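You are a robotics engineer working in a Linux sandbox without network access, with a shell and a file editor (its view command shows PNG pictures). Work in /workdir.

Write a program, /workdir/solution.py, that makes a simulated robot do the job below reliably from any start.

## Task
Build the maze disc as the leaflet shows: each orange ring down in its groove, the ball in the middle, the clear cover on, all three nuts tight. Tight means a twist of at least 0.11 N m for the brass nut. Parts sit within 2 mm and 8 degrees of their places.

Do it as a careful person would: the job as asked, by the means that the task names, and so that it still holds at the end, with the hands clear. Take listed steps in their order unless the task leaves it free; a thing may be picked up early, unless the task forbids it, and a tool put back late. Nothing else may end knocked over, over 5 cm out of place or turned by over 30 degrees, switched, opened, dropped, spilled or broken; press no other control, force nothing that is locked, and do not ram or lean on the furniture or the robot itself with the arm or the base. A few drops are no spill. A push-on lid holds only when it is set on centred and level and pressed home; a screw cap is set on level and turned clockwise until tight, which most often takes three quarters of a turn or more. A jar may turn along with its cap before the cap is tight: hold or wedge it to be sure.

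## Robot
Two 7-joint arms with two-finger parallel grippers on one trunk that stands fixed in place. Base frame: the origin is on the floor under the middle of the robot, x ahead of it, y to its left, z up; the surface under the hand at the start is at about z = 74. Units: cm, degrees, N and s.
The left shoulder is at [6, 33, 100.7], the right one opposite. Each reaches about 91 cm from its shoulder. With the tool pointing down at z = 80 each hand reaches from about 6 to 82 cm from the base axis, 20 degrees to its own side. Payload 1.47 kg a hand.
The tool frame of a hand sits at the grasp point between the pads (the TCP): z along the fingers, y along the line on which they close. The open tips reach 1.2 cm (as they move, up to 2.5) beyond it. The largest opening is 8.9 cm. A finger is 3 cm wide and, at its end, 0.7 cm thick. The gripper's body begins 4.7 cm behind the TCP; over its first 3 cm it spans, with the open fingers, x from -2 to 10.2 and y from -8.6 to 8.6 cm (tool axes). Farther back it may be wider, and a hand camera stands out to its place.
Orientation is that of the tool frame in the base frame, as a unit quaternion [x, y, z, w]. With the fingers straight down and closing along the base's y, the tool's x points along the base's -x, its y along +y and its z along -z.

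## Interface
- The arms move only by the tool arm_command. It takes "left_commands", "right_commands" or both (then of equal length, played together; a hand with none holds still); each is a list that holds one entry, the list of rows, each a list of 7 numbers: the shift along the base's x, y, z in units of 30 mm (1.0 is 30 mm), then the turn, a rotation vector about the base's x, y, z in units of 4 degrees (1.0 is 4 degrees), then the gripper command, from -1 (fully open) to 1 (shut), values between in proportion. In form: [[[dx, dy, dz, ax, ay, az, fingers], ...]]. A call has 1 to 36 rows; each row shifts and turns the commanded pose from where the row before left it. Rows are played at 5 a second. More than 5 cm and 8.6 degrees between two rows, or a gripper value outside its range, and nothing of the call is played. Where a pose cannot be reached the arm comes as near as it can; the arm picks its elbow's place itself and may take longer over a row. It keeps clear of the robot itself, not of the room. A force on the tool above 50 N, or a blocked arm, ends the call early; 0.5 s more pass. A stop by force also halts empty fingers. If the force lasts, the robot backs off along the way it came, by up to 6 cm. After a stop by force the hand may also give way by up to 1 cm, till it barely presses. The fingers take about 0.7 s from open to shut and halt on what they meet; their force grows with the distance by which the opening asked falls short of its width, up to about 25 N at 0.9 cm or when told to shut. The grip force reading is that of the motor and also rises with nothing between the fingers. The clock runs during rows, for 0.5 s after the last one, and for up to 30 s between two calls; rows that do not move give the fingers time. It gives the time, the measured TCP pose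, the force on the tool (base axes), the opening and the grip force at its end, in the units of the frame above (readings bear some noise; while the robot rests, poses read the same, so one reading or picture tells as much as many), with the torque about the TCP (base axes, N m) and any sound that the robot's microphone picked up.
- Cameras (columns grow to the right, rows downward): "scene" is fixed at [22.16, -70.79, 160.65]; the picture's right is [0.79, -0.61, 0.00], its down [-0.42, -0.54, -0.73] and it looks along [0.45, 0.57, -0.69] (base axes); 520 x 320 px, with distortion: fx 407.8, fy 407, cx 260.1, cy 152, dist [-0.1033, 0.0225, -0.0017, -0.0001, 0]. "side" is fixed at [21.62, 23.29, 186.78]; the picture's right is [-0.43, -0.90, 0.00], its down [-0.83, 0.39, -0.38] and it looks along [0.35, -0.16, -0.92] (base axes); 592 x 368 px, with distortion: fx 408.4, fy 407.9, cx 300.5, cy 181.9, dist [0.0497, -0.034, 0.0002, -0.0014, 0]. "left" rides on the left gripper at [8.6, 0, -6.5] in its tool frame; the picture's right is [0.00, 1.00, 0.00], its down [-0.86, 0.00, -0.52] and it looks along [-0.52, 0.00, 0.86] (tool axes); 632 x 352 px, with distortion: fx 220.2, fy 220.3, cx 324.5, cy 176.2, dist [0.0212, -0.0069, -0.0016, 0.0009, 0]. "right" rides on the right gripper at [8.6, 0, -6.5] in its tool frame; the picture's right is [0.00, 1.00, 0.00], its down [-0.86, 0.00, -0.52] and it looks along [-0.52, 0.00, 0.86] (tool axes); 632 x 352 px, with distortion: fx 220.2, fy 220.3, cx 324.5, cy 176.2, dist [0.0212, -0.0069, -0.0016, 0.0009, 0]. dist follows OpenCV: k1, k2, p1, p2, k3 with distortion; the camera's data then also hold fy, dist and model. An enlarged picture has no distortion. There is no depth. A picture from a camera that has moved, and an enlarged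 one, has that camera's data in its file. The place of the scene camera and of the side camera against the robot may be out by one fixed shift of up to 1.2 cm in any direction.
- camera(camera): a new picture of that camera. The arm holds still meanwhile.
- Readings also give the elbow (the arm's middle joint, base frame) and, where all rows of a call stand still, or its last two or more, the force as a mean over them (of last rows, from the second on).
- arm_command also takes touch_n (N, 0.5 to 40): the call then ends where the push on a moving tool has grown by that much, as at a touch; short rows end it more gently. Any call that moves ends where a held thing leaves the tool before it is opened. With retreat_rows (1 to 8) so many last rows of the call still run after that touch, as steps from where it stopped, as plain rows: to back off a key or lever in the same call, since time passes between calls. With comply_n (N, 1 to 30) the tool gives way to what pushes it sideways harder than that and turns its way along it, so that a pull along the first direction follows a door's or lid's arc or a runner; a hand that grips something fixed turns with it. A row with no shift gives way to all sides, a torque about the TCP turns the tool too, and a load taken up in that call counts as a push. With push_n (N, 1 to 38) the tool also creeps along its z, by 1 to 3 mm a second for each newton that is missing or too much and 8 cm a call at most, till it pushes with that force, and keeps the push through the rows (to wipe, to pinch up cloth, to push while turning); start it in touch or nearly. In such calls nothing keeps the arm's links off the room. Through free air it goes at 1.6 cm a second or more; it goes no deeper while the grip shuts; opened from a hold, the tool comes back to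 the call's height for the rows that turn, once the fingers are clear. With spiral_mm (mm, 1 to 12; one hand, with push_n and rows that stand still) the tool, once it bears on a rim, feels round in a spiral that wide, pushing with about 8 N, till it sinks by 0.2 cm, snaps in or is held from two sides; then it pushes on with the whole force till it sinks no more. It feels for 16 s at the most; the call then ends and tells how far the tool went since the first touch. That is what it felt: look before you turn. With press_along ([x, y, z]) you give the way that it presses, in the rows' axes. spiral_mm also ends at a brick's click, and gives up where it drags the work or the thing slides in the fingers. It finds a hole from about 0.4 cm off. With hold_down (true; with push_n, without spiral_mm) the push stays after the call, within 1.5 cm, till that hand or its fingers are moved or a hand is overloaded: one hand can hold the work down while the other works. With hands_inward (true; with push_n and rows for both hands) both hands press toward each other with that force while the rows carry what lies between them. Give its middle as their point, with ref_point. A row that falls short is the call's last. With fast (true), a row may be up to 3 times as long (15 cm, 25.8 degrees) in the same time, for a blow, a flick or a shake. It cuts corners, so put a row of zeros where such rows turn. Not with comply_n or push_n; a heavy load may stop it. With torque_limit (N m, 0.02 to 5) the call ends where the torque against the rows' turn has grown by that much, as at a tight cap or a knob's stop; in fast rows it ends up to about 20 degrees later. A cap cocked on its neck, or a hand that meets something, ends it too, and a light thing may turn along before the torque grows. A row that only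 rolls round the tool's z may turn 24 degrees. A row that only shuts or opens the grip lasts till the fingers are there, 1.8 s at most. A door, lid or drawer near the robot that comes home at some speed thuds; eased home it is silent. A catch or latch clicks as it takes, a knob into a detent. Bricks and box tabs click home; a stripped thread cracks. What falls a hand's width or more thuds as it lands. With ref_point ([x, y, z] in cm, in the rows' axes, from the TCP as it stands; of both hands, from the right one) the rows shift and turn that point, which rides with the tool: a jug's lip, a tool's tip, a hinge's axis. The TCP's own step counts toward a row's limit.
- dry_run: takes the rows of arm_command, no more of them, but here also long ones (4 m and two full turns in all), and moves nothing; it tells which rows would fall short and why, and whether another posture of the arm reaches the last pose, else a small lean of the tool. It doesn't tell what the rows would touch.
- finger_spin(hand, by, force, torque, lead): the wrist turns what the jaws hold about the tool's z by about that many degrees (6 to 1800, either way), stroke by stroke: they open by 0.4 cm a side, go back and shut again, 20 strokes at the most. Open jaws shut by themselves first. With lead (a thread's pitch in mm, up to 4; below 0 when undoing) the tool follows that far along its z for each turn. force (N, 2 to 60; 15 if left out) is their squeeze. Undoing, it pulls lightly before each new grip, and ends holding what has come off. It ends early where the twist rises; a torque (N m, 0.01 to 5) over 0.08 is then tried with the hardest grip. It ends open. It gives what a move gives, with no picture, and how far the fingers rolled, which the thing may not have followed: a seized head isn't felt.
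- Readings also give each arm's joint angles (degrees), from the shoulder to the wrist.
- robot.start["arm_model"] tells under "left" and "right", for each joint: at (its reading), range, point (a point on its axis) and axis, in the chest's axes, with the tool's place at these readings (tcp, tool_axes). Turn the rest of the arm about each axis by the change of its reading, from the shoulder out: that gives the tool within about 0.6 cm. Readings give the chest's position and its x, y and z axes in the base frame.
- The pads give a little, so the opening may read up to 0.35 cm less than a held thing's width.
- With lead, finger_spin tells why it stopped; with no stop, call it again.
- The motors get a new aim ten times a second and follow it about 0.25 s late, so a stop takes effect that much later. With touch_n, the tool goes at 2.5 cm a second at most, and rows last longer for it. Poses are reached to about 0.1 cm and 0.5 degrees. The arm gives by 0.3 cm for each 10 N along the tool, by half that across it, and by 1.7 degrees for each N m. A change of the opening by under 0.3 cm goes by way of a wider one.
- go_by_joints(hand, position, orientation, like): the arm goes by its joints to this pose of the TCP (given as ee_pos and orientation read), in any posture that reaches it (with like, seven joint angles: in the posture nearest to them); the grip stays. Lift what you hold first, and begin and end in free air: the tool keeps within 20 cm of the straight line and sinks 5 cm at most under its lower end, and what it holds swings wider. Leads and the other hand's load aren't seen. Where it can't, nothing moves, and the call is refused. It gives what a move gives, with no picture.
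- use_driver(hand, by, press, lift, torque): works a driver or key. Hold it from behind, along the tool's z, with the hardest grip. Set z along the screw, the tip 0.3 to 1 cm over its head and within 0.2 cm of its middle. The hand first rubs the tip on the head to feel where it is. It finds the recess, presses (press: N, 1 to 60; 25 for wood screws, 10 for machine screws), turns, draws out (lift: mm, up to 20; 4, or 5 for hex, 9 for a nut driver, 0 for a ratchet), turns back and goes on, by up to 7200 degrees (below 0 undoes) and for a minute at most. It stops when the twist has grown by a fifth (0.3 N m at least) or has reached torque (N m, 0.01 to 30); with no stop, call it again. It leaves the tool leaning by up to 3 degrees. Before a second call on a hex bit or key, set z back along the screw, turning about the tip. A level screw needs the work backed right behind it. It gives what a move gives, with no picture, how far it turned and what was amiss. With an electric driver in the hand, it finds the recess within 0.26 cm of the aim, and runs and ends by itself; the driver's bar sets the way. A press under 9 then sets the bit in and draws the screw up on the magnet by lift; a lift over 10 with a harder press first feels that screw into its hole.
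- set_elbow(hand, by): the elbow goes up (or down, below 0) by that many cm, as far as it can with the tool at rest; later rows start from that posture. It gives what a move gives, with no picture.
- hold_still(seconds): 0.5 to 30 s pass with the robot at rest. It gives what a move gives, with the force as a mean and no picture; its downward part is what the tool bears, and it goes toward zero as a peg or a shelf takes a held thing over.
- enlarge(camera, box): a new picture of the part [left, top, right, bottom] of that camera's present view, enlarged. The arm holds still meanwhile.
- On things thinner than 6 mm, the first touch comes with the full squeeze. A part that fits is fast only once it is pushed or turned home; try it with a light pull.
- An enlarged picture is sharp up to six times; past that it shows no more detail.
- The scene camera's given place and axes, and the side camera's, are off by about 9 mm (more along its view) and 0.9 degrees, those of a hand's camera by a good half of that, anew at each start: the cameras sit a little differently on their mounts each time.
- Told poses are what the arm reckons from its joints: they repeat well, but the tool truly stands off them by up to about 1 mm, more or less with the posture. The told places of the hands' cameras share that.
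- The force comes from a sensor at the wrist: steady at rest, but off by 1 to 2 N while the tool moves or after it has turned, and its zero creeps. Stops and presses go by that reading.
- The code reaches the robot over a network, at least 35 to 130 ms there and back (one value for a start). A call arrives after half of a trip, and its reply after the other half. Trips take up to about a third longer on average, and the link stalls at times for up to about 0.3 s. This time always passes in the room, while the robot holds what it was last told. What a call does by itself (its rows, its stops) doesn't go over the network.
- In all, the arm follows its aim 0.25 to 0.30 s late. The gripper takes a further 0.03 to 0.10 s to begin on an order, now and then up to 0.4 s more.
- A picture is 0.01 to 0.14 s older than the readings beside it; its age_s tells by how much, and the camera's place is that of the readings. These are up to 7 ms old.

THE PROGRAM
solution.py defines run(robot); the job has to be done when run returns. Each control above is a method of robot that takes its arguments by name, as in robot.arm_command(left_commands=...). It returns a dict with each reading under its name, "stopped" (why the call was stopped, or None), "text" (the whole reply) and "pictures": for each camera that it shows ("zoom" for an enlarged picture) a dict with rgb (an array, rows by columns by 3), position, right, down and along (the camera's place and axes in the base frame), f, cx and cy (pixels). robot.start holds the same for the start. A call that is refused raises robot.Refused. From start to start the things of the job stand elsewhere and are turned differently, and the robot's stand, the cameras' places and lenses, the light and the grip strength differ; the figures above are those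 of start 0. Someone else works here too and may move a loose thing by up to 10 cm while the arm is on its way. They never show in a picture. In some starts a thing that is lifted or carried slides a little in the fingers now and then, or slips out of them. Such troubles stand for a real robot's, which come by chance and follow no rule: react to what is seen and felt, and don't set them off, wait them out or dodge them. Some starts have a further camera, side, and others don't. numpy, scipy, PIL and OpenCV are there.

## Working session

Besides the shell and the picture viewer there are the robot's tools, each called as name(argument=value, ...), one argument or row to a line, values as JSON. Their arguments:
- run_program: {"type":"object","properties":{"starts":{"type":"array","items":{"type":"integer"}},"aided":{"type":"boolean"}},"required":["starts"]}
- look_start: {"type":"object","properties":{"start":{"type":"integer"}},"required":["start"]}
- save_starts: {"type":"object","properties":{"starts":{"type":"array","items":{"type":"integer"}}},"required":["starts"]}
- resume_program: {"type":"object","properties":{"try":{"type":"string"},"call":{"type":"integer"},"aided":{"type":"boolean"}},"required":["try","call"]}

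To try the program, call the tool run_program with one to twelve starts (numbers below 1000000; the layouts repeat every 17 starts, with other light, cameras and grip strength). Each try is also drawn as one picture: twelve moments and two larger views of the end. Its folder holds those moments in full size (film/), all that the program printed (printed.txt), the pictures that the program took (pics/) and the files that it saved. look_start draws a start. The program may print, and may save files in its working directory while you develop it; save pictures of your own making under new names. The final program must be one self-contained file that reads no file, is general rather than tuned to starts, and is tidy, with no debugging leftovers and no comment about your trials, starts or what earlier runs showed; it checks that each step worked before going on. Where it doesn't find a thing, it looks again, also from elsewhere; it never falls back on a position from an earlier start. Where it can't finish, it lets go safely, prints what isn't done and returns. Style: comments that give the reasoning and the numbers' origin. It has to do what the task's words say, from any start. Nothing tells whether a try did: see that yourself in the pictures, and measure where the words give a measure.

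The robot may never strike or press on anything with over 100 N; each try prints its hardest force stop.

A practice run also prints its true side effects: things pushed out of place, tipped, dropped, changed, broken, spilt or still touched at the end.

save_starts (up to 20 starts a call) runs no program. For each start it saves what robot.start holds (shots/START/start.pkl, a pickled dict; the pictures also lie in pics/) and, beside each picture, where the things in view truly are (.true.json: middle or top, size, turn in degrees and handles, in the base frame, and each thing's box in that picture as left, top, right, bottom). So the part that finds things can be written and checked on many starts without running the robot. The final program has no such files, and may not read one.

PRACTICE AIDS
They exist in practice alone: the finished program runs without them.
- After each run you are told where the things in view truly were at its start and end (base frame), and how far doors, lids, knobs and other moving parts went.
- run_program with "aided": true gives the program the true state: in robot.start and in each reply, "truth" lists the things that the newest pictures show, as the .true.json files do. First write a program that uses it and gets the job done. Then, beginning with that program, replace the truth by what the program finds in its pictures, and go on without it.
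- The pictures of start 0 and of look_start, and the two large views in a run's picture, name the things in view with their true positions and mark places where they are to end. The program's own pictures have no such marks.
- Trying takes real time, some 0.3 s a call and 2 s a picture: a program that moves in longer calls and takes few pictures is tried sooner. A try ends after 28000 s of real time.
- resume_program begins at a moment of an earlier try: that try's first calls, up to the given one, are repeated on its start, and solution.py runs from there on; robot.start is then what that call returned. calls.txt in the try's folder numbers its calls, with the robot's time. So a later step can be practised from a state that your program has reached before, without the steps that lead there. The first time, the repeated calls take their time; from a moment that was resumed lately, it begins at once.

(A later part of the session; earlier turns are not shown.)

```bash
cd /workdir; cat src/40_arm.py; cat dev/rec.py; cat dev/e4.py
```

```text
# --------------------------------------------------------------------------------- arms
class Link:
    """The connection to the robot; it keeps the newest readings."""

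    def __init__(self, robot):
        self.robot, self.readings = robot, robot.start

    def call(self, control, **arguments):
        reply = getattr(self.robot, control)(**arguments)
        if "left_ee_pos" in reply:
            self.readings = reply
        return reply


class Arm:
    """One arm with its gripper and camera."""

    def __init__(self, link, side):
        self.link, self.side = link, side
        self.sign = 1 if side == "left" else -1
        start = link.robot.start
        self.shoulder = (np.array(start["chest position"])
                         + np.array(start["arm_model"][side]["point"][0]) @ np.array(start["chest axes"]))
        self.lens = View(start["pictures"][side])
        self.mount = np.zeros(6)
        self.calibrated = False
        self.aim = self.pose      # the commanded pose, from which rows count
        self.grip = -1.0

    def reading(self, name):
        return self.link.readings[f"{self.side}_{name}"]

    @property
    def pose(self):
        return Pose(np.array(self.reading("ee_pos")),
                    Rotation.from_quat(self.reading("orientation")).as_matrix())

    @property
    def opening(self):
        return self.reading("finger_gap")

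    # ---- what it can reach
    def slack(self, pose):
        """How many cm the arm could stretch beyond this pose."""
        axis = pose.R[:, 2]
        out = pose.p - WRIST_BACK * axis - self.shoulder
        aside = out - (out @ axis) * axis
        return ARM_STRETCH - np.linalg.norm(out - WRIST_ASIDE * aside / np.linalg.norm(aside))

    def yaw_for(self, point, winding):
        return bearing(point - self.shoulder) + self.sign * winding

    def winding(self, pose):
        """The wrist's roll, 0 to 360, from the camera facing the shoulder. Its stops lie at both ends."""
        upright = turn(swing(pose.R[:, 2], -UP)) @ pose.R
        yaw = bearing(-upright[:, 0])
        return self.sign * (yaw - bearing(pose.p - self.shoulder)) % 360

    def reaches(self, pose, slack=1.0):
        return self.slack(pose) >= slack and 12 <= self.winding(pose) <= 335

    # ---- moving
    def path(self, start, target, step=3.0, spin=8.0):
        """Poses along a straight line, rolling the way that stays off the wrist's stops."""
        now = self.winding(start)
        if start is self.aim:
            now += 360 * round((self.reading("joint angles")[6] + 180 - now) / 360)
        lean_from, lean_to = swing(-UP, start.R[:, 2]), swing(-UP, target.R[:, 2])
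        roll = self.yaw_for(target.p, self.winding(target)) - self.yaw_for(start.p, now)
        count = int(np.ceil(max(np.linalg.norm(target.p - start.p) / step, 1,
                                (abs(roll) + np.linalg.norm(lean_to - lean_from)) / spin)))
        upright = turn(-lean_from) @ start.R
        return [Pose(start.p + share * (target.p - start.p),
                     turn(lean_from + share * (lean_to - lean_from)) @ turn(share * roll * UP) @ upright)
                for share in np.arange(1, count + 1) / count]

    def rows_through(self, poses):
        """Rows count in units of 3 cm and 4 degrees."""
        return [[*(after.p - before.p) / 3, *turn_vector(after.R @ before.R.T) / 4, self.grip]
                for before, after in zip([self.aim] + poses, poses)]

    def rows_to(self, target, step, spin):
        return self.rows_through(self.path(self.aim, target, step, spin))

    def still(self, count):
        return [[0, 0, 0, 0, 0, 0, self.grip]] * count

    def play(self, rows, **options):
        """Send rows and follow the commanded pose. Returns why they stopped early, or None."""
        for first in range(0, len(rows), 36):
            batch = np.array(rows[first:first + 36], float)
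            reply = self.link.call("arm_command", **{f"{self.side}_commands": [batch.tolist()]}, **options)
            for row in batch:
                self.aim = self.aim.nudged(row[:6] * [3, 3, 3, 4, 4, 4])
            off = np.linalg.norm(turn_vector(self.aim.R @ self.pose.R.T))
            if reply["stopped"] or np.linalg.norm(self.aim.p - self.pose.p) > 0.6 or off > 2:
                self.aim = self.pose
            if reply["stopped"]:
                return reply["stopped"]
        return None

    def go(self, target, step=3.0, spin=8.0, **options):
        """Move straight to target, step cm and spin degrees a row. True if it got there."""
        stopped = self.play(self.rows_to(target, step, spin) + self.still(1), **options)
        return (not stopped and np.linalg.norm(self.pose.p - target.p) < 0.5
                and np.linalg.norm(turn_vector(self.pose.R @ target.R.T)) < 2)

    def feel(self, target, newtons, step=0.25):
        """Creep to target. True if it touched something on the way."""
        return self.play(self.rows_to(target, step, 2.0), touch_n=newtons) is not None

    def set_fingers(self, opening):
        self.grip = float(np.clip(1 - 2 * opening / FULL_OPENING, -1, 1))
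        self.play(self.still(3))

    # ---- seeing
    def look(self):
        picture = self.link.call("camera", camera=self.side)["pictures"][self.side]
        return View(picture, self.mount, self.opening)

    def look_at(self, points):
        """A picture enlarged (six times at most: more shows no more) to just hold these points."""
        self.lens.told = self.pose @ Pose(CAMERA_AT, CAMERA_AXES)
        self.lens.set_mount(self.mount)
        size = np.array([self.lens.width, self.lens.height])
        uv = np.clip(self.lens.project(np.reshape(points, (-1, 3))), 0, size)
        share = max(((uv.max(axis=0) - uv.min(axis=0)) / size).max(), 1 / 6)
        if share > 0.9:
            return self.look()
        half = share * size / 2
        middle = np.clip((uv.max(axis=0) + uv.min(axis=0)) / 2, half, size - half)
        box = [int(round(side)) for side in (*middle - half, *middle + half)]
        picture = self.link.call("enlarge", camera=self.side, box=box)["pictures"]["zoom"]
        return View(picture, self.mount, self.opening)

    def facing(self, point, distance, winding, lean=0.0):
        """The tool pose that puts point on the camera's axis, that far from the lens."""
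        pose = Pose.tool(point, self.yaw_for(point, winding), lean)
        return pose.shifted(-pose.R @ (CAMERA_AT + distance * CAMERA_AXES[:, 2]))


def around(centre, radius, height=0.0):
    """Points that enclose an upright cylinder standing on centre."""
    circle = centre + radius * radial(np.arange(0.0, 360.0, 20.0))
    return np.vstack([circle, circle + height * UP])




# ======================= development wrapper (not part of the solution)
import pickle as _pk, time as _time
np.set_printoptions(precision=2, suppress=True, linewidth=160)
class _Rec:
    def __init__(s, robot):
        s._r = robot; s.start = robot.start; s.Refused = robot.Refused; s._n = 0
        s._f = open('rec.pkl', 'wb'); s._dump('start', {}, robot.start)
    def _dump(s, name, kw, r):
        r = dict(r)
        if 'pictures' in r:
            r['pictures'] = {k: {**p, 'rgb': cv2.imencode('.png', p['rgb'], [cv2.IMWRITE_PNG_COMPRESSION, 1])[1] if name == 'start' else None} for k, p in r['pictures'].items()}
        _pk.dump((name, kw, r), s._f); s._f.flush()
    def __getattr__(s, name):
        fn = getattr(s._r, name)
        def call(**kw):
            r = fn(**kw); s._n += 1; s._dump(name, kw, r); return r
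        return call
_run = run
def run(robot):
    _run(_Rec(robot))
import builtins as _b
def print(*a):
    with open('log.txt','a') as f: _b.print(*a, file=f)
def sav(name,view,sets=(),k=2):
    im=cv2.resize(view.rgb[...,::-1].astype(np.uint8),None,fx=k,fy=k,interpolation=cv2.INTER_CUBIC)
    for e,pose in sets:
        for u,m in zip(e.view.project(pose(e.points)),abs(e.misfit(pose))):
            cv2.circle(im,(int((u[0]+.5)*k),int((u[1]+.5)*k)),1,(255,0,0) if m<.04 else (255,0,255),-1)
    cv2.imwrite(name+'.png',im)
def run(robot):
    link=Link(robot); arms={s:Arm(link,s) for s in('left','right')}
    L,R=arms['left'],arms['right']
    D=max([spot_dish(View(p),75.5) for p in robot.start['pictures'].values()],key=lambda t:t[1])[0]
    p=np.array([30,-48,100.]); R.go(Pose.tool(p,R.yaw_for(p,30)))
    V=[]
    for w,lean,d in((25,0,21),(110,0,21),(200,0,21),(290,0,21),(180,-20,21),(25,15,22)):
        L.go(L.facing(D,d,w,lean)); V.append(L.look_at(around(D,10.8,1.5)))
    L.mount,dish,sh=calibrate(V,Pose.level(D),np.array([3,3,.02,30])); print(L.mount,dish.p,dish.yaw,sh)
    placed=[]
    for ring in (RINGS[0],RINGS[2],RINGS[3]):
        name=ring.name.replace(' ring',' maze ring')
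        t=[t for t in robot.start['truth'] if t['name']==name][0]
        pose=Pose.level([*t['centre'][:2],74],t['yaw']+90+ring.bridge)
        seat=dish@ring.seat
        G=[g for g in ring.grips(pose,0) if L.reaches((pose@g.hand).shifted(5*UP)) and L.reaches((seat@g.hand).shifted(5*UP))
           and apart((seat@g.hand).p,dish(STUD_RADIUS*radial(np.array(STUD_ANGLES)))).min()>4.5]
        g=min(G,key=lambda g:g.cost+abs(L.winding(pose@g.hand)-120)/200+abs(L.winding(seat@g.hand)-120)/200)
        print(ring.name,len(G),'grip',g.hand.p,L.winding(pose@g.hand),L.winding(seat@g.hand))
        L.grip=1-2*g.opening/8.9
        L.go((pose@g.hand).shifted(6*UP))
        v=L.look_at(around(pose.p,ring.extent+1,2)); r=ring.spot(v,level_grid(pose.p,ring.extent+3,.1,74.),.1)[0]
        pose,sh=fit_pose(ring,[v],r,ON_TABLE,(.4,.15,.1)); print(' table',pose.p,pose.yaw,sh); sav(f'{ring.radius}_a',v,[(ring.edges(v,pose,.1),pose)])
        L.go((pose@g.hand).shifted(2*UP)); print(' feel',L.feel(pose@g.hand,5,.5))
        L.set_fingers(0); print(' gap',L.opening,g.width,L.reading('grip_force'),L.reading('ft_force'))
        L.go(L.aim.shifted(6*UP),step=1.5)
        held=g.hand.inverse()
        def measure(tag):
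            nonlocal held
            guess=L.pose@held
            v=L.look_at(np.vstack([around(guess.p,ring.extent+.5,2),around(dish.p,max(ring.outer+.5,6))]))
            rp,sh=fit_pose(ring,[v],v.tool@held,FREE,(.5,.25,.12,.08))
            held=v.tool.inverse()@rp
            sp=Dish(placed+[(ring,rp)]); dp,sh2=fit_pose(sp,[v],dish,np.array([.1,.1,.1,.1,.1,.3]),(.15,.1))
            err=(dp@ring.seat).inverse()@rp
            print('  ',tag,'err mm',err.p*10,'rot',turn_vector(err.R),'share %.2f %.2f'%(sh,sh2),'dish',(dp.p-dish.p)*10,'%.2f'%(dp.yaw-dish.yaw),'held',(g.hand@held).p*10,turn_vector((g.hand@held).R),'F',L.reading('ft_force'))
            sav(f'{ring.radius}_{tag}',v,[(ring.edges(v,rp,.1),rp),(sp.edges(v,dp,.1),dp)])
            return dp@ring.seat,v.tool
        L.go((seat@held.inverse()).shifted(5.5*UP),step=2.5,spin=7); L.go((seat@held.inverse()).shifted(2.4*UP),step=1.5)
        s,tool=measure('b')
        L.go(s.shifted(.6*UP)@held.inverse(),step=1)
        for i in range(2):
            s,tool=measure(f'c{i}')
            want=s.shifted(.6*UP)@held.inverse()
            L.go(Pose(L.aim.p+want.p-tool.p,want.R@tool.R.T@L.aim.R))
        s,tool=measure('d')
        z0=L.pose.p[2]
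        print(' touch',L.feel(L.aim.shifted(-.9*UP),4,.1),z0-L.pose.p[2]); s,tool=measure('e')
        L.play(L.still(5),push_n=10,spiral_mm=2); print(' spiral',[l for l in link.readings['text'].split('\n') if ':' not in l or 'stop' in l or 'spiral' in l or 'sound' in l],link.readings['stopped'],z0-L.pose.p[2])
        s,tool=measure('f')
        L.set_fingers(g.width+.6); L.aim=L.pose; L.go(L.aim.shifted(6*UP),step=1)
        v=L.look_at(around(dish.p,ring.extent+.5,2)); rp,sh=fit_pose(ring,[v],seat,FREE,(.5,.25,.12,.08))
        sp=Dish(placed+[(ring,rp)]); dp,sh2=fit_pose(sp,[v],dish,np.array([.1,.1,.1,.1,.1,.3]),(.15,.1)); err=(dp@ring.seat).inverse()@rp
        print('   end err mm',err.p*10,turn_vector(err.R),sh,sh2); sav(f'{ring.radius}_g',v,[(ring.edges(v,rp,.1),rp)])
        placed.append((ring,rp))
```

```bash
cd /workdir; cat dev/rp.py; cat tr.py; python3 tr.py 2>/dev/null | head -70; ls runs/007_start0 runs/007_start0/pics | head -70; nproc; free -g
```

```text
import pickle,glob,cv2,numpy as np,sys,json,re,os
sys.path.insert(0,'/workdir'); from mont import mont
np.set_printoptions(precision=2,suppress=True,linewidth=170)
def records(d):
    d='/workdir/runs/'+d; out=[]
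    files=[f for f in sorted(glob.glob(d+'/pics/*.png'),key=lambda f:int(os.path.basename(f).split('_')[0])) if not os.path.basename(f).startswith('000_')]
    with open(d+'/rec.pkl','rb') as f:
        while True:
            try: name,kw,r=pickle.load(f)
            except Exception: break
            for k,p in r.get('pictures',{}).items():
                if name=='start': p['rgb']=cv2.imdecode(p['rgb'],1)
                else: p['file']=files.pop(0)
            out.append((name,kw,r))
    return out
def pic(r):
    p=dict(list(r['pictures'].values())[0]); p['rgb']=cv2.imread(p['file'])[...,::-1].copy(); return p
class Refused(Exception): pass
class End(BaseException): pass
class Replay:
    Refused=Refused
    def __init__(s,d): s.R=records(d); s.start=s.R[0][2]; s.i=0
    def __getattr__(s,name):
        def call(**kw):
            s.i+=1
            if s.i>=len(s.R): raise End('end of record')
            n,k,r=s.R[s.i]
            if n!=name: raise End(f'call {s.i}: recorded {n}, asked {name}')
            if r.get('pictures'): r=dict(r,pictures={list(r['pictures'])[0]:pic(r)})
            return r
        return call
def views(d):
    import core
    m=pickle.load(open(f'/workdir/runs/{d}/cal.pkl','rb')); out=[]
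    for n,k,r in records(d)[1:]:
        if r.get('pictures'):
            v=core.View(pic(r),m[0] if k['camera']=='left' else m[1],8.89); v.side=k['camera']; v.kind=n; out.append(v)
    return out,core.Pose.level(m[2],m[3])
def truth(s):
    sys.path.insert(0,'/workdir'); import tr
    T=tr.truth(s%17,'/workdir/shots')
    if s%17==3: T.append({'name':'steel ball','centre':[74.3,-4.5,74.6]})
    return T
def bgr(v): return np.ascontiguousarray(v.rgb[...,::-1].astype(np.uint8))
def dots(im,uv,col=(0,0,255),k=1):
    for u in np.reshape(uv,(-1,2)):
        if np.isfinite(u).all() and abs(u).max()<5000: cv2.circle(im,(int(round((u[0]+.5)*k-.5)),int(round((u[1]+.5)*k-.5))),1 if k>1 else 0,col,-1)
    return im
import json,glob,pickle,sys
def truth(s,d='shots'):
    T={}
    for f in sorted(glob.glob(f'{d}/{s}/pics/000_*.true.json')):
        for t in json.load(open(f))['things']:
            T[(t['name'],tuple(t['centre']))]=t
    return list(T.values())
if __name__=='__main__':
  for s in range(17):
    st=pickle.load(open(f'shots/{s}/start.pkl','rb'))
    print(s,list(st['pictures']),st['left_ee_pos'],st['right_ee_pos'],st['chest position'])
    print('   ',' | '.join(f"{t['name'].replace(' maze ring','').replace('brass ','')} {t['centre'][0]:.0f},{t['centre'][1]:.0f},{t['foot_top_z'][0]} y{t['yaw']:.0f}"+(f" s{t['size'][0]}" if s<3 else '') for t in sorted(truth(s),key=lambda t:t['name'])))
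0 ['scene', 'right', 'left', 'side'] [43.96, 14.36, 99.25] [42.18, -18.95, 108.26] [0.01, 0.01, 100.71]
    nut 77,28,74.0 y146 s2.0 | nut 66,15,74.0 y161 s2.0 | nut 74,9,74.0 y151 s2.0 | clear cover 50,28,75.2 y-4 s20.3 | cover rest 55,27,74.0 y-91 s12.0 | large 73,-38,74.0 y-28 s11.9 | largest 52,-24,74.0 y-21 s15.0 | maze dish 60,2,74.6 y-90 s20.0 | small 74,39,74.0 y-110 s7.6 | smallest 39,-2,74.0 y154 s3.9 | steel ball 76,-21,74.0 y94 s1.2
1 ['scene', 'right', 'left', 'side'] [45.04, 10.79, 99.68] [38.42, -25.82, 105.55] [0.01, 0.01, 100.7]
    nut 47,-2,74.0 y-66 s2.0 | nut 86,32,74.0 y-101 s2.0 | nut 73,46,74.0 y92 s2.0 | clear cover 52,28,75.2 y100 s20.3 | cover rest 56,26,74.0 y-101 s12.0 | large 83,-28,74.0 y177 s11.9 | largest 52,-20,74.0 y89 s15.0 | maze dish 60,2,74.6 y-90 s20.0 | small 72,31,74.0 y-57 s7.6 | smallest 55,-42,74.0 y-139 s3.9 | steel ball 69,-18,74.0 y-160 s1.2
2 ['scene', 'right', 'left', 'side'] [29.25, 65.56, 101.38] [45.73, -6.6, 102.43] [-0.01, 0.0, 100.72]
    ball holder 74,1,74.0 y-90 s3.6 | nut 72,48,74.0 y-61 s2.0 | nut 73,62,74.0 y83 s2.0 | nut 71,38,74.0 y-164 s2.0 | clear cover 54,44,75.2 y161 s20.3 | cover rest 56,46,74.0 y-99 s12.0 | lamp module 56,75,74.0 y-90 s5.0 | large 76,-24,74.0 y-75 s11.9 | largest 46,-7,74.0 y129 s15.0 | maze dish 60,17,74.6 y-90 s20.0 | small 84,63,74.0 y-116 s7.6 | smallest 72,-12,74.0 y87 s3.9 | steel ball 46,13,74.0 y35 s1.2 | tower pole 55,85,74.0 y-90 s2.5
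3 ['scene', 'right', 'left', 'side'] [42.36, 18.63, 106.43] [40.06, -23.2, 107.98] [-0.0, -0.01, 100.7]
    nut 75,41,74.0 y-150 | nut 86,30,74.0 y128 | nut 66,18,74.0 y125 | clear cover 46,31,73.7 y-68 | cover rest 54,27,74.0 y-95 | large 68,-39,74.0 y98 | largest 44,-19,74.0 y-78 | maze dish 60,2,74.6 y-90 | small 72,29,74.0 y-77 | smallest 43,-34,74.0 y126
4 ['scene', 'right', 'left', 'side'] [44.88, 66.94, 105.21] [42.59, -17.91, 100.81] [0.01, 0.0, 100.69]
    ball holder 74,-14,74.0 y-90 | nut 65,17,74.0 y-70 | nut 70,20,74.0 y-43 | nut 63,36,74.0 y-88 | clear cover 48,24,74.0 y1 | lamp module 56,60,74.0 y-90 | lamp module 67,59,74.0 y-90 | large 85,-29,74.0 y136 | largest 49,-29,74.0 y-62 | maze dish 60,2,74.6 y-90 | small 89,35,74.0 y-16 | smallest 65,-32,74.0 y-142 | steel ball 73,-7,74.0 y-151 | tower lid 67,70,74.0 y-90 | tower pole 55,70,74.0 y-90
5 ['scene', 'right', 'left', 'side'] [43.28, 31.26, 104.04] [44.55, -12.57, 100.6] [-0.0, -0.01, 100.7]
    ball holder 74,-4,74.0 y-90 | nut 71,28,74.0 y-13 | nut 72,36,74.0 y-33 | nut 68,42,74.0 y-38 | clear cover 46,39,73.6 y49 | cover rest 56,40,74.0 y-82 | large 70,-26,74.0 y-82 | largest 43,-7,74.0 y-90 | maze dish 60,12,74.6 y-90 | small 83,46,74.0 y179 | smallest 54,-20,74.0 y-78 | steel ball 74,16,74.0 y1
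6 ['scene', 'right', 'left', 'side'] [33.14, 62.45, 103.32] [44.41, -13.06, 99.04] [-0.0, -0.01, 100.69]
    ball holder 74,-4,74.0 y-90 | nut 76,31,74.0 y-119 | nut 70,41,74.0 y5 | nut 81,36,74.0 y-62 | clear cover 50,37,73.8 y-92 | lamp module 56,70,74.0 y-90 | lamp module 67,69,74.0 y-90 | large 74,-19,74.0 y-1 | largest 44,-9,74.0 y168 | maze dish 60,12,74.6 y-90 | small 86,58,74.0 y-109 | smallest 56,-29,74.0 y71 | steel ball 56,-1,74.0 y166 | tower pole 55,80,74.0 y-90
7 ['scene', 'right', 'left', 'side'] [43.2, 25.33, 107.15] [42.26, -18.89, 101.82] [0.01, 0.02, 100.68]
    ball holder 74,-4,74.0 y-90 | nut 46,9,74.0 y-38 | nut 75,38,74.0 y-144 | nut 67,37,74.0 y104 | clear cover 48,43,73.6 y139 | cover rest 53,35,74.0 y-99 | large 80,-24,74.0 y-95 | largest 50,-12,74.0 y141 | maze dish 60,12,74.6 y-90 | small 84,58,74.0 y-87 | smallest 42,-29,74.0 y6 | steel ball 75,19,74.0 y-61
8 ['scene', 'right', 'left', 'side'] [33.5, 62.11, 102.02] [42.39, -18.52, 105.14] [-0.0, -0.01, 100.7]
    nut 71,36,74.0 y-110 | nut 83,50,74.0 y-147 | nut 76,38,74.0 y-153 | clear cover 54,43,75.2 y21 | cover rest 56,45,74.0 y-64 | lamp module 61,75,74.0 y-90 | large 84,-25,74.0 y-157 | largest 56,-11,74.0 y-74 | small 74,48,74.0 y94 | smallest 60,-30,74.0 y-53 | steel ball 68,-9,74.0 y-169 | tower pole 60,85,74.0 y-90
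9 ['scene', 'right', 'left', 'side'] [37.02, 12.69, 108.3] [41.0, -21.46, 109.35] [-0.01, -0.01, 100.7]
    nut 63,26,74.0 y-69 | nut 45,12,74.0 y-64 | nut 77,38,74.0 y109 | clear cover 44,38,75.2 y8 | cover rest 49,37,74.0 y-89 | large 76,-23,74.0 y-89 | largest 51,-13,74.0 y-63 | maze dish 60,12,74.6 y-90 | small 74,52,74.0 y-117 | smallest 54,-33,74.0 y-61 | steel ball 55,-26,74.0 y-139
10 ['scene', 'right', 'left', 'side'] [44.98, 10.67, 102.75] [44.04, -24.38, 107.42] [0.02, -0.0, 100.72]
    nut 75,32,74.0 y-153 | nut 72,16,74.0 y-54 | nut 44,11,74.0 y-20 | clear cover 56,29,75.2 y105 | cover rest 61,24,74.0 y-94 | large 56,-42,74.0 y-117 | largest 59,-21,74.0 y-55 | maze dish 60,2,74.6 y-90 | small 79,47,74.0 y25 | smallest 70,-35,74.0 y165 | steel ball 74,-24,74.0 y126
11 ['scene', 'right', 'left', 'side'] [49.41, 60.93, 103.07] [48.29, -30.23, 102.07] [0.01, -0.0, 100.69]
    ball holder 74,-14,74.0 y-90 | nut 74,12,74.0 y137 | nut 72,18,74.0 y-124 | nut 84,32,74.0 y-164 | clear cover 51,32,73.9 y-16 | lamp module 56,60,74.0 y-90 | lamp module 67,59,74.0 y-90 | large 74,-40,74.0 y-66 | largest 54,-22,74.0 y-158 | maze dish 60,2,74.6 y-90 | small 73,37,74.0 y8 | smallest 53,-42,74.0 y-169 | steel ball 49,-35,74.0 y41 | tower lid 67,70,74.0 y-90 | tower pole 55,70,74.0 y-90
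12 ['scene', 'right', 'left', 'side'] [49.32, 24.8, 99.11] [44.05, -14.24, 104.91] [-0.01, -0.0, 100.7]
    ball holder 74,-4,74.0 y-90 | nut 76,26,74.0 y28 | nut 75,38,74.0 y138 | nut 67,27,74.0 y-121 | clear cover 53,49,74.0 y97 | cover rest 55,39,74.0 y-84 | large 68,-34,74.0 y-111 | largest 51,-12,74.0 y-44 | leaflet 89,13,74.0 y-90 | maze dish 60,12,74.6 y-90 | small 88,51,74.0 y107 | smallest 52,-31,74.0 y-123 | steel ball 74,16,74.0 y-57
13 ['scene', 'right', 'left', 'side'] [42.82, 17.65, 100.93] [41.61, -20.17, 103.96] [0.02, 0.0, 100.71]
    ball holder 74,6,74.0 y-90 | nut 66,7,74.0 y86 | nut 75,17,74.0 y123 | nut 76,35,74.0 y-78 | clear cover 55,49,75.2 y17 | cover rest 58,42,74.0 y-106 | large 74,-22,74.0 y127 | largest 48,-4,74.0 y-66 | maze dish 60,22,74.6 y-90 | small 74,61,74.0 y-100 | smallest 56,-25,74.0 y-141 | steel ball 63,-4,74.0 y163
14 ['scene', 'right', 'left', 'side'] [45.88, 27.3, 100.82] [38.03, -9.27, 106.94] [0.01, -0.01, 100.69]
    ball holder 74,6,74.0 y-90 | nut 75,35,74.0 y32 | nut 66,38,74.0 y137 | nut 72,40,74.0 y146 | clear cover 56,55,73.7 y-110 | cover rest 55,41,74.0 y-77 | large 81,-21,74.0 y73 | largest 59,-1,74.0 y89 | maze dish 60,22,74.6 y-90 | small 78,61,74.0 y103 | smallest 46,-18,74.0 y-30 | steel ball 68,-24,74.0 y9
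15 ['scene', 'right', 'left', 'side'] [37.92, 9.83, 109.3] [42.01, -19.47, 103.39] [0.01, 0.0, 100.69]
    nut 44,14,74.0 y172 | nut 71,24,74.0 y-1 | nut 75,27,74.0 y-72 | clear cover 51,40,73.9 y-28 | large 73,-31,74.0 y0 | largest 54,-12,74.0 y-129 | maze dish 60,12,74.6 y-90 | small 86,38,74.0 y-20 | smallest 46,-34,74.0 y141 | steel ball 74,-12,74.0 y-123
16 ['scene', 'right', 'left', 'side'] [43.59, 15.49, 101.55] [42.1, -19.1, 101.56] [0.01, 0.0, 100.7]
    ball holder 74,-4,74.0 y-90 | nut 76,4,74.0 y32 | nut 67,42,74.0 y169 | nut 73,30,74.0 y-156 | clear cover 53,42,75.2 y85 | cover rest 56,41,74.0 y-81 | large 59,-16,74.0 y-55 | largest 38,-5,74.0 y33 | maze dish 60,12,74.6 y-90 | small 84,45,74.0 y95 | smallest 59,-33,74.0 y-58 | steel ball 67,-2,74.0 y-68
runs/007_start0:
1.6_a.png
1.6_b.png
1.6_c0.png
1.6_c1.png
1.6_d.png
1.6_e.png
1.6_f.png
1.6_g.png
3.5_a.png
3.5_b.png
3.5_c0.png
3.5_c1.png
3.5_d.png
3.5_e.png
3.5_f.png
3.5_g.png
7.3_a.png
7.3_b.png
7.3_c0.png
7.3_c1.png
7.3_d.png
7.3_e.png
7.3_f.png
7.3_g.png
calls.txt
film
film.png
log.txt
pics
printed.txt
rec.pkl
solution.py

runs/007_start0/pics:
000_left.json
000_left.png
000_right.json
000_right.png
000_scene.json
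000_scene.png
000_side.json
000_side.png
004_zoom.json
004_zoom.png
006_zoom.json
006_zoom.png
009_zoom.json
009_zoom.png
011_zoom.json
011_zoom.png
014_zoom.json
014_zoom.png
017_zoom.json
017_zoom.png
020_zoom.json
020_zoom.png
028_left.json
028_left.png
031_left.json
031_left.png
033_left.json
033_left.png
035_left.json
035_left.png
038_left.json
038_left.png
041_left.json
041_left.png
044_zoom.json
2
               total        used        free      shared  buff/cache   available
Mem:               3           0           3           0           0           3
Swap:              0           0           0
```

View /workdir/start0/pics/000_scene.png

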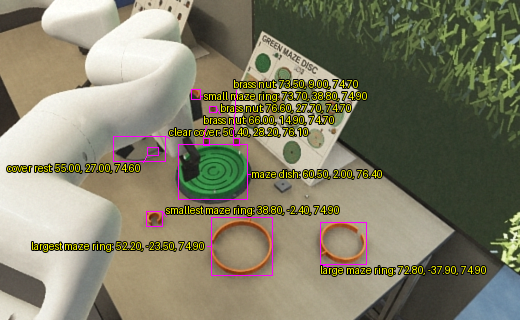

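View /workdir/start0/pics/000_side.png

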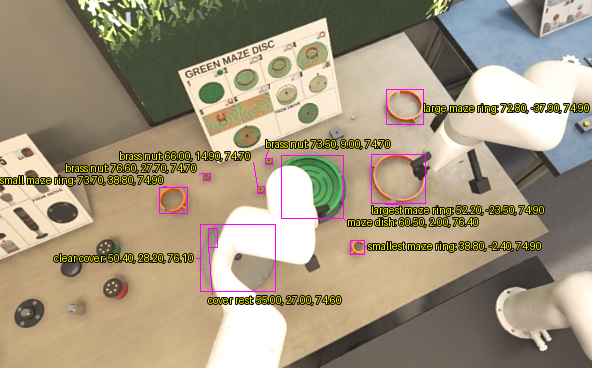

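```bash
cd /workdir; ls runs/004_start0 runs/004_start0/pics | head -100; cat runs/007_start0/log.txt; cat dev/e3.py; cat mont.py
```

```text
runs/004_start0:
ball0.pkl
ball0.png
ball1.pkl
ball1.png
calls.txt
cov0.pkl
cov0.png
cov1.pkl
cov1.png
cov2.pkl
cov2.png
film
film.png
g-0.2.pkl
g-0.2.png
g-0.6.pkl
g-0.6.png
g-1.pkl
g-1.png
g0.2.pkl
g0.2.png
g0.6.pkl
g0.6.png
g1.pkl
g1.png
nut0.pkl
nut0.png
nut1.pkl
nut1.png
nut2.pkl
nut2.png
pics
printed.txt
r0_0.pkl
r0_0.png
r0_1.pkl
r0_1.png
r0_2.pkl
r0_2.png
r1_0.pkl
r1_0.png
r1_1.pkl
r1_1.png
r2_0.pkl
r2_0.png
r2_1.pkl
r2_1.png
r3_0.pkl
r3_0.png
r3_1.pkl
r3_1.png
solution.py

runs/004_start0/pics:
000_left.json
000_left.png
000_right.json
000_right.png
000_scene.json
000_scene.png
000_side.json
000_side.png
003_zoom.json
003_zoom.png
006_zoom.json
006_zoom.png
008_zoom.json
008_zoom.png
011_zoom.json
011_zoom.png
013_zoom.json
013_zoom.png
016_zoom.json
016_zoom.png
018_zoom.json
018_zoom.png
021_zoom.json
021_zoom.png
023_zoom.json
023_zoom.png
026_zoom.json
026_zoom.png
028_zoom.json
028_zoom.png
031_zoom.json
031_zoom.png
033_zoom.json
033_zoom.png
052_zoom.json
052_zoom.png
057_zoom.json
057_zoom.png
062_zoom.json
062_zoom.png
067_zoom.json
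067_zoom.png
072_zoom.json
072_zoom.png
077_zoom.json
[ 0.06  0.65 -0.07  0.1   0.08  0.21] [60.4   1.99 75.5 ] -0.022273547554299163 0.9961609554955211
largest ring 2 grip [ 6.26 -3.62  3.25] 247.56500982805105 153.7257435070253
 table [ 52.08 -23.64  74.07] 138.58069061204486 0.9460227272727273
 feel False
 gap 0.47 0.5393965778820586 22.9 [0.3, 0.1, 0.3]
   b err mm [-0.66 -0.04 22.7 ] rot [-0.35 -0.25 -0.39] share 0.96 0.97 dish [0.01 0.06 0.15] 0.04 held [ 0.23  0.4  -0.21] [-0.26 -0.12 -0.59] F [0.3, 0.3, -0.2]
   c0 err mm [-0.28 -1.43  6.34] rot [-0.69  0.12  0.12] share 0.80 0.96 dish [-0.09 -0.02  0.4 ] 0.04 held [ 1.4  -0.52  1.05] [-0.73 -0.18 -0.55] F [0.3, 0.0, -0.2]
   c1 err mm [-0.5   0.7   5.36] rot [ 0.71 -0.3   0.25] share 0.76 0.96 dish [-0.08  0.14  0.37] 0.03 held [0.53 0.24 0.04] [-0.23 -0.17 -0.42] F [0.7, -0.2, -0.5]
   d err mm [-0.01  0.13  6.27] rot [ 0.02  0.31 -0.35] share 0.75 0.96 dish [-0.12  0.15  0.2 ] 0.04 held [0.71 0.09 0.33] [-0.33 -0.19 -0.47] F [-0.2, 0.2, -0.3]
 touch True 0.5900000000000034
   e err mm [-1.11  0.7  -0.33] rot [ 1.14  1.47 -0.15] share 0.58 0.96 dish [-0.16  0.    0.43] 0.07 held [-0.79  1.3  -0.57] [ 0.77  1.   -0.24] F [0.1, 0.1, 0.2]
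 spiral [] None 0.6000000000000085
   f err mm [-0.72  0.31  1.01] rot [1.09 0.64 0.21] share 0.66 0.96 dish [ 0.35 -0.12  0.23] 0.18 held [0.28 0.94 1.68] [ 1.17  0.63 -0.55] F [2.0, 1.1, 7.2]
   end err mm [-0.28  0.11  1.57] [0.9  0.14 0.29] 0.6832844574780058 0.9726618705035971
small ring 6 grip [0.   0.   2.52] 75.11395585539627 129.66805584271273
 table [73.72 38.95 74.08] 140.1755145288167 0.9476190476190476
 feel False
 gap 7.34 7.4 24.9 [0.4, -0.5, -0.1]
   b err mm [-0.02  0.52 24.33] rot [-0.25  0.07 -0.21] share 0.90 0.97 dish [0.68 0.03 0.13] 0.15 held [-0.18  0.33 -0.22] [ 0.02  0.24 -0.24] F [0.2, -0.6, -0.2]
   c0 err mm [-0.12  0.32  6.5 ] rot [0.29 0.04 0.53] share 0.90 0.90 dish [0.6  0.02 0.16] 0.13 held [-0.23  0.27 -0.47] [0.09 0.43 0.01] F [0.2, -0.3, 0.0]
   c1 err mm [-0.17  0.19  6.54] rot [-0.2   0.19  0.02] share 0.90 0.91 dish [0.54 0.01 0.35] 0.14 held [-0.23  0.27 -0.48] [0.1  0.43 0.01] F [0.1, -0.4, -0.1]
   d err mm [-0.35 -0.62  5.51] rot [-0.34 -0.29  0.04] share 0.89 0.91 dish [ 0.73 -0.06  0.07] 0.13 held [-0.23  0.26 -0.49] [0.09 0.42 0.03] F [0.2, 0.0, 0.1]
 touch True 0.35999999999999943
   e err mm [-0.03 -0.34  1.94] rot [-0.51 -0.86 -0.42] share 0.86 0.89 dish [0.56 0.16 0.16] 0.14 held [ 0.05  0.21 -0.31] [-0.09 -0.12 -0.44] F [-0.2, -0.3, -0.5]
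 spiral [] None 0.7099999999999937
   f err mm [ 0.2  -0.36  1.56] rot [-1.49 -0.78  1.1 ] share 0.77 0.89 dish [-0.11  0.28  0.25] 0.47 held [-0.08 -0.07  2.9 ] [-2.45 -0.85  0.43] F [-1.3, -1.0, 10.9]
   end err mm [ 0.28 -0.42  1.22] [-1.08 -0.42  1.14] 0.7788461538461539 0.9511494252873564
smallest ring 4 grip [0.   0.   3.22] 126.19045653841826 224.6680558427127
 table [38.71 -2.9  74.02] -116.09267239918846 0.9895833333333334
 feel False
 gap 3.53 3.6 24.7 [0.3, 0.1, -0.2]
   b err mm [ 0.74  0.42 24.38] rot [ 0.09  0.29 -0.6 ] share 1.00 0.97 dish [-0.08  0.3   0.03] 0.49 held [-0.16 -0.02  0.04] [-0.05  0.24  0.04] F [-0.3, -0.1, 0.0]
   c0 err mm [0.52 0.57 6.24] rot [-0.04  0.44  0.02] share 0.89 0.99 dish [-0.19  0.31  0.29] 0.54 held [-0.27 -0.08  0.02] [-0.16  0.3   0.21] F [-0.2, 0.0, -0.1]
   c1 err mm [0.34 0.13 6.45] rot [-0.06 -0.24 -0.06] share 0.89 0.98 dish [-0.37  0.15 -0.04] 0.53 held [-0.24 -0.05  0.05] [-0.24  0.33  0.1 ] F [-0.1, 0.0, -0.2]
   d err mm [0.31 0.02 5.26] rot [ 0.12 -0.12  0.06] share 0.84 1.00 dish [-0.33  0.37  0.12] 0.52 held [-0.2  -0.01  0.12] [-0.07  0.44  0.22] F [-0.3, -0.1, -0.2]
 touch True 0.36000000000001364
   e err mm [ 0.02 -0.1   1.28] rot [ 0.13 -0.38 -0.13] share 0.75 1.00 dish [-0.02  0.28  0.08] 0.56 held [-0.31 -0.06 -0.08] [-0.07  0.14  0.05] F [-0.7, 0.1, 0.2]
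 spiral [] None 0.5800000000000125
   f err mm [ 0.39 -0.17 -0.45] rot [-0.2   0.27  0.08] share 0.49 1.00 dish [0.25 0.17 0.28] 0.58 held [-0.15 -0.07  0.37] [-0.53  0.87  0.2 ] F [-2.4, 1.2, 8.8]
   end err mm [-1.56 -0.49 -2.84] [-0.26  1.82  0.39] 0.4791666666666667 0.8793103448275862
def run(robot):
    link=Link(robot); arms={s:Arm(link,s) for s in('left','right')}
    floor=TABLE_GUESS+FLOOR_HEIGHT
    c=[spot_dish(View(p),floor) for p in robot.start['pictures'].values()]; 
    D=max(c,key=lambda t:t[1])[0]
    L,R=arms['left'],arms['right']
    def park(a): 
        p=np.array([30,a.sign*48,100.]); a.go(Pose.tool(p,a.yaw_for(p,30))) or print("FAIL park")
    def survey(a,ys):
        for y in ys:
            p=np.array([42,y,108.]); t=Pose.tool(p,a.yaw_for(p,0) ); t=Pose.tool(p,0 if a.sign*(0-bearing(p-a.shoulder))>12 else a.yaw_for(p,15))
            a.go(t) or print("FAIL survey",y)
            a.look()
            for dy in(-10,10):
                for x in (47,73):
                    a.look_at(around(np.array([x,y+dy,74.]),14))
    park(R)
    V=[]
    for w,lean,d in((25,0,21),(110,0,21),(200,0,21),(290,0,21),(180,-20,21),(25,15,22)):
        L.go(L.facing(D,d,w,lean)) or print("FAIL",w,L.reading("joint angles")); V.append(L.look_at(around(D,10.8,1.5)))
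    t=_time.time(); L.mount,dish,sh=calibrate(V,Pose.level(D),np.array([3,3,.05,30])); print(L.mount,dish.p,dish.yaw,sh,_time.time()-t)
    survey(L,[D[1],D[1]+20,D[1]+38]); park(L)
    V=[]
    for w in(25,60,110):
        t=R.facing(D,26,w,8 if w<90 else 0)
        while R.slack(t)<2: t=t.shifted(radial(bearing(R.shoulder-D)))
        R.go(t) or print("FAIL R",w); V.append(R.look_at(around(D,10.8,1.5)))
    R.mount,d2,sh=calibrate(V,dish,np.array([.05,.05,.05,.1])); print(R.mount,d2.p,d2.yaw,sh)
    survey(R,[D[1]-20,D[1]-38])
    _pk.dump((L.mount,R.mount,dish.p,dish.yaw),open('cal.pkl','wb'))
import sys,cv2,numpy as np
def mont(files,out,cols,w=None):
    ims=[cv2.imread(f) if isinstance(f,str) else f for f in files]
    if w: ims=[cv2.resize(i,(w,int(i.shape[0]*w/i.shape[1])),interpolation=cv2.INTER_AREA if i.shape[1]>w else cv2.INTER_CUBIC) for i in ims]
    H=max(i.shape[0] for i in ims);W=max(i.shape[1] for i in ims)
    rows=(len(ims)+cols-1)//cols
    M=np.zeros((rows*H,cols*W,3),np.uint8)
    for k,i in enumerate(ims):
        M[k//cols*H:k//cols*H+i.shape[0],k%cols*W:k%cols*W+i.shape[1]]=i
    cv2.imwrite(out,M)
if __name__=='__main__':
    mont(sys.argv[4:],sys.argv[1],int(sys.argv[2]),int(sys.argv[3]) or None)
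```

View /workdir/runs/007_start0/film.png

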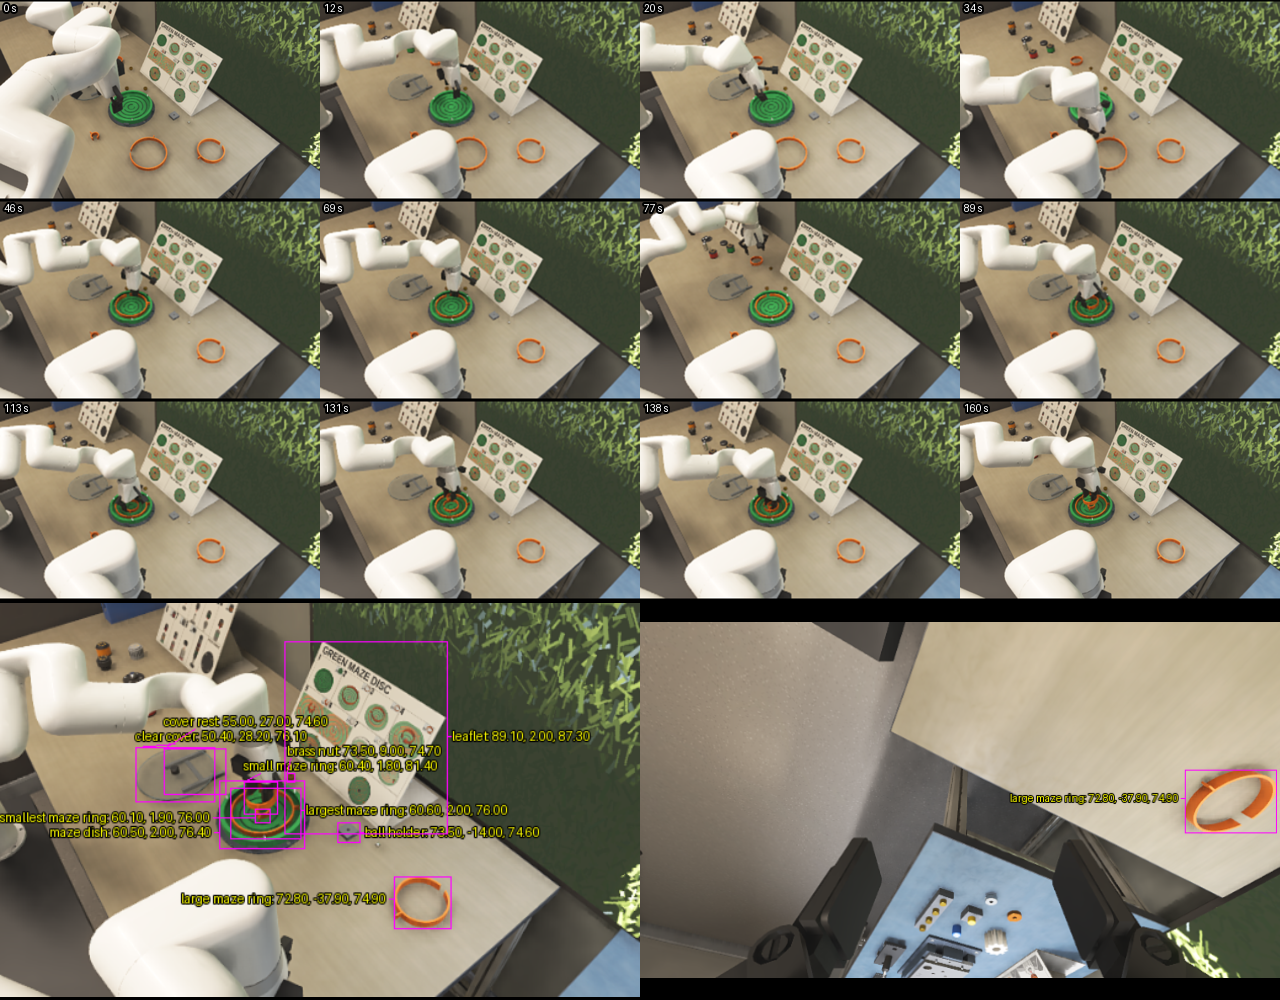

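```bash
cd /workdir/runs/004_start0; python3 ../../mont.py /tmp/a.png 3 632 cov0.png cov1.png cov2.png nut0.png nut1.png nut2.png ball0.png ball1.png g-0.2.png; cd ../007_start0;  python3 ../../mont.py /tmp/b.png 2 900 7.3_b.png 7.3_g.png 3.5_b.png 3.5_g.png 1.6_b.png 1.6_f.png
```

```text
(no output)
```

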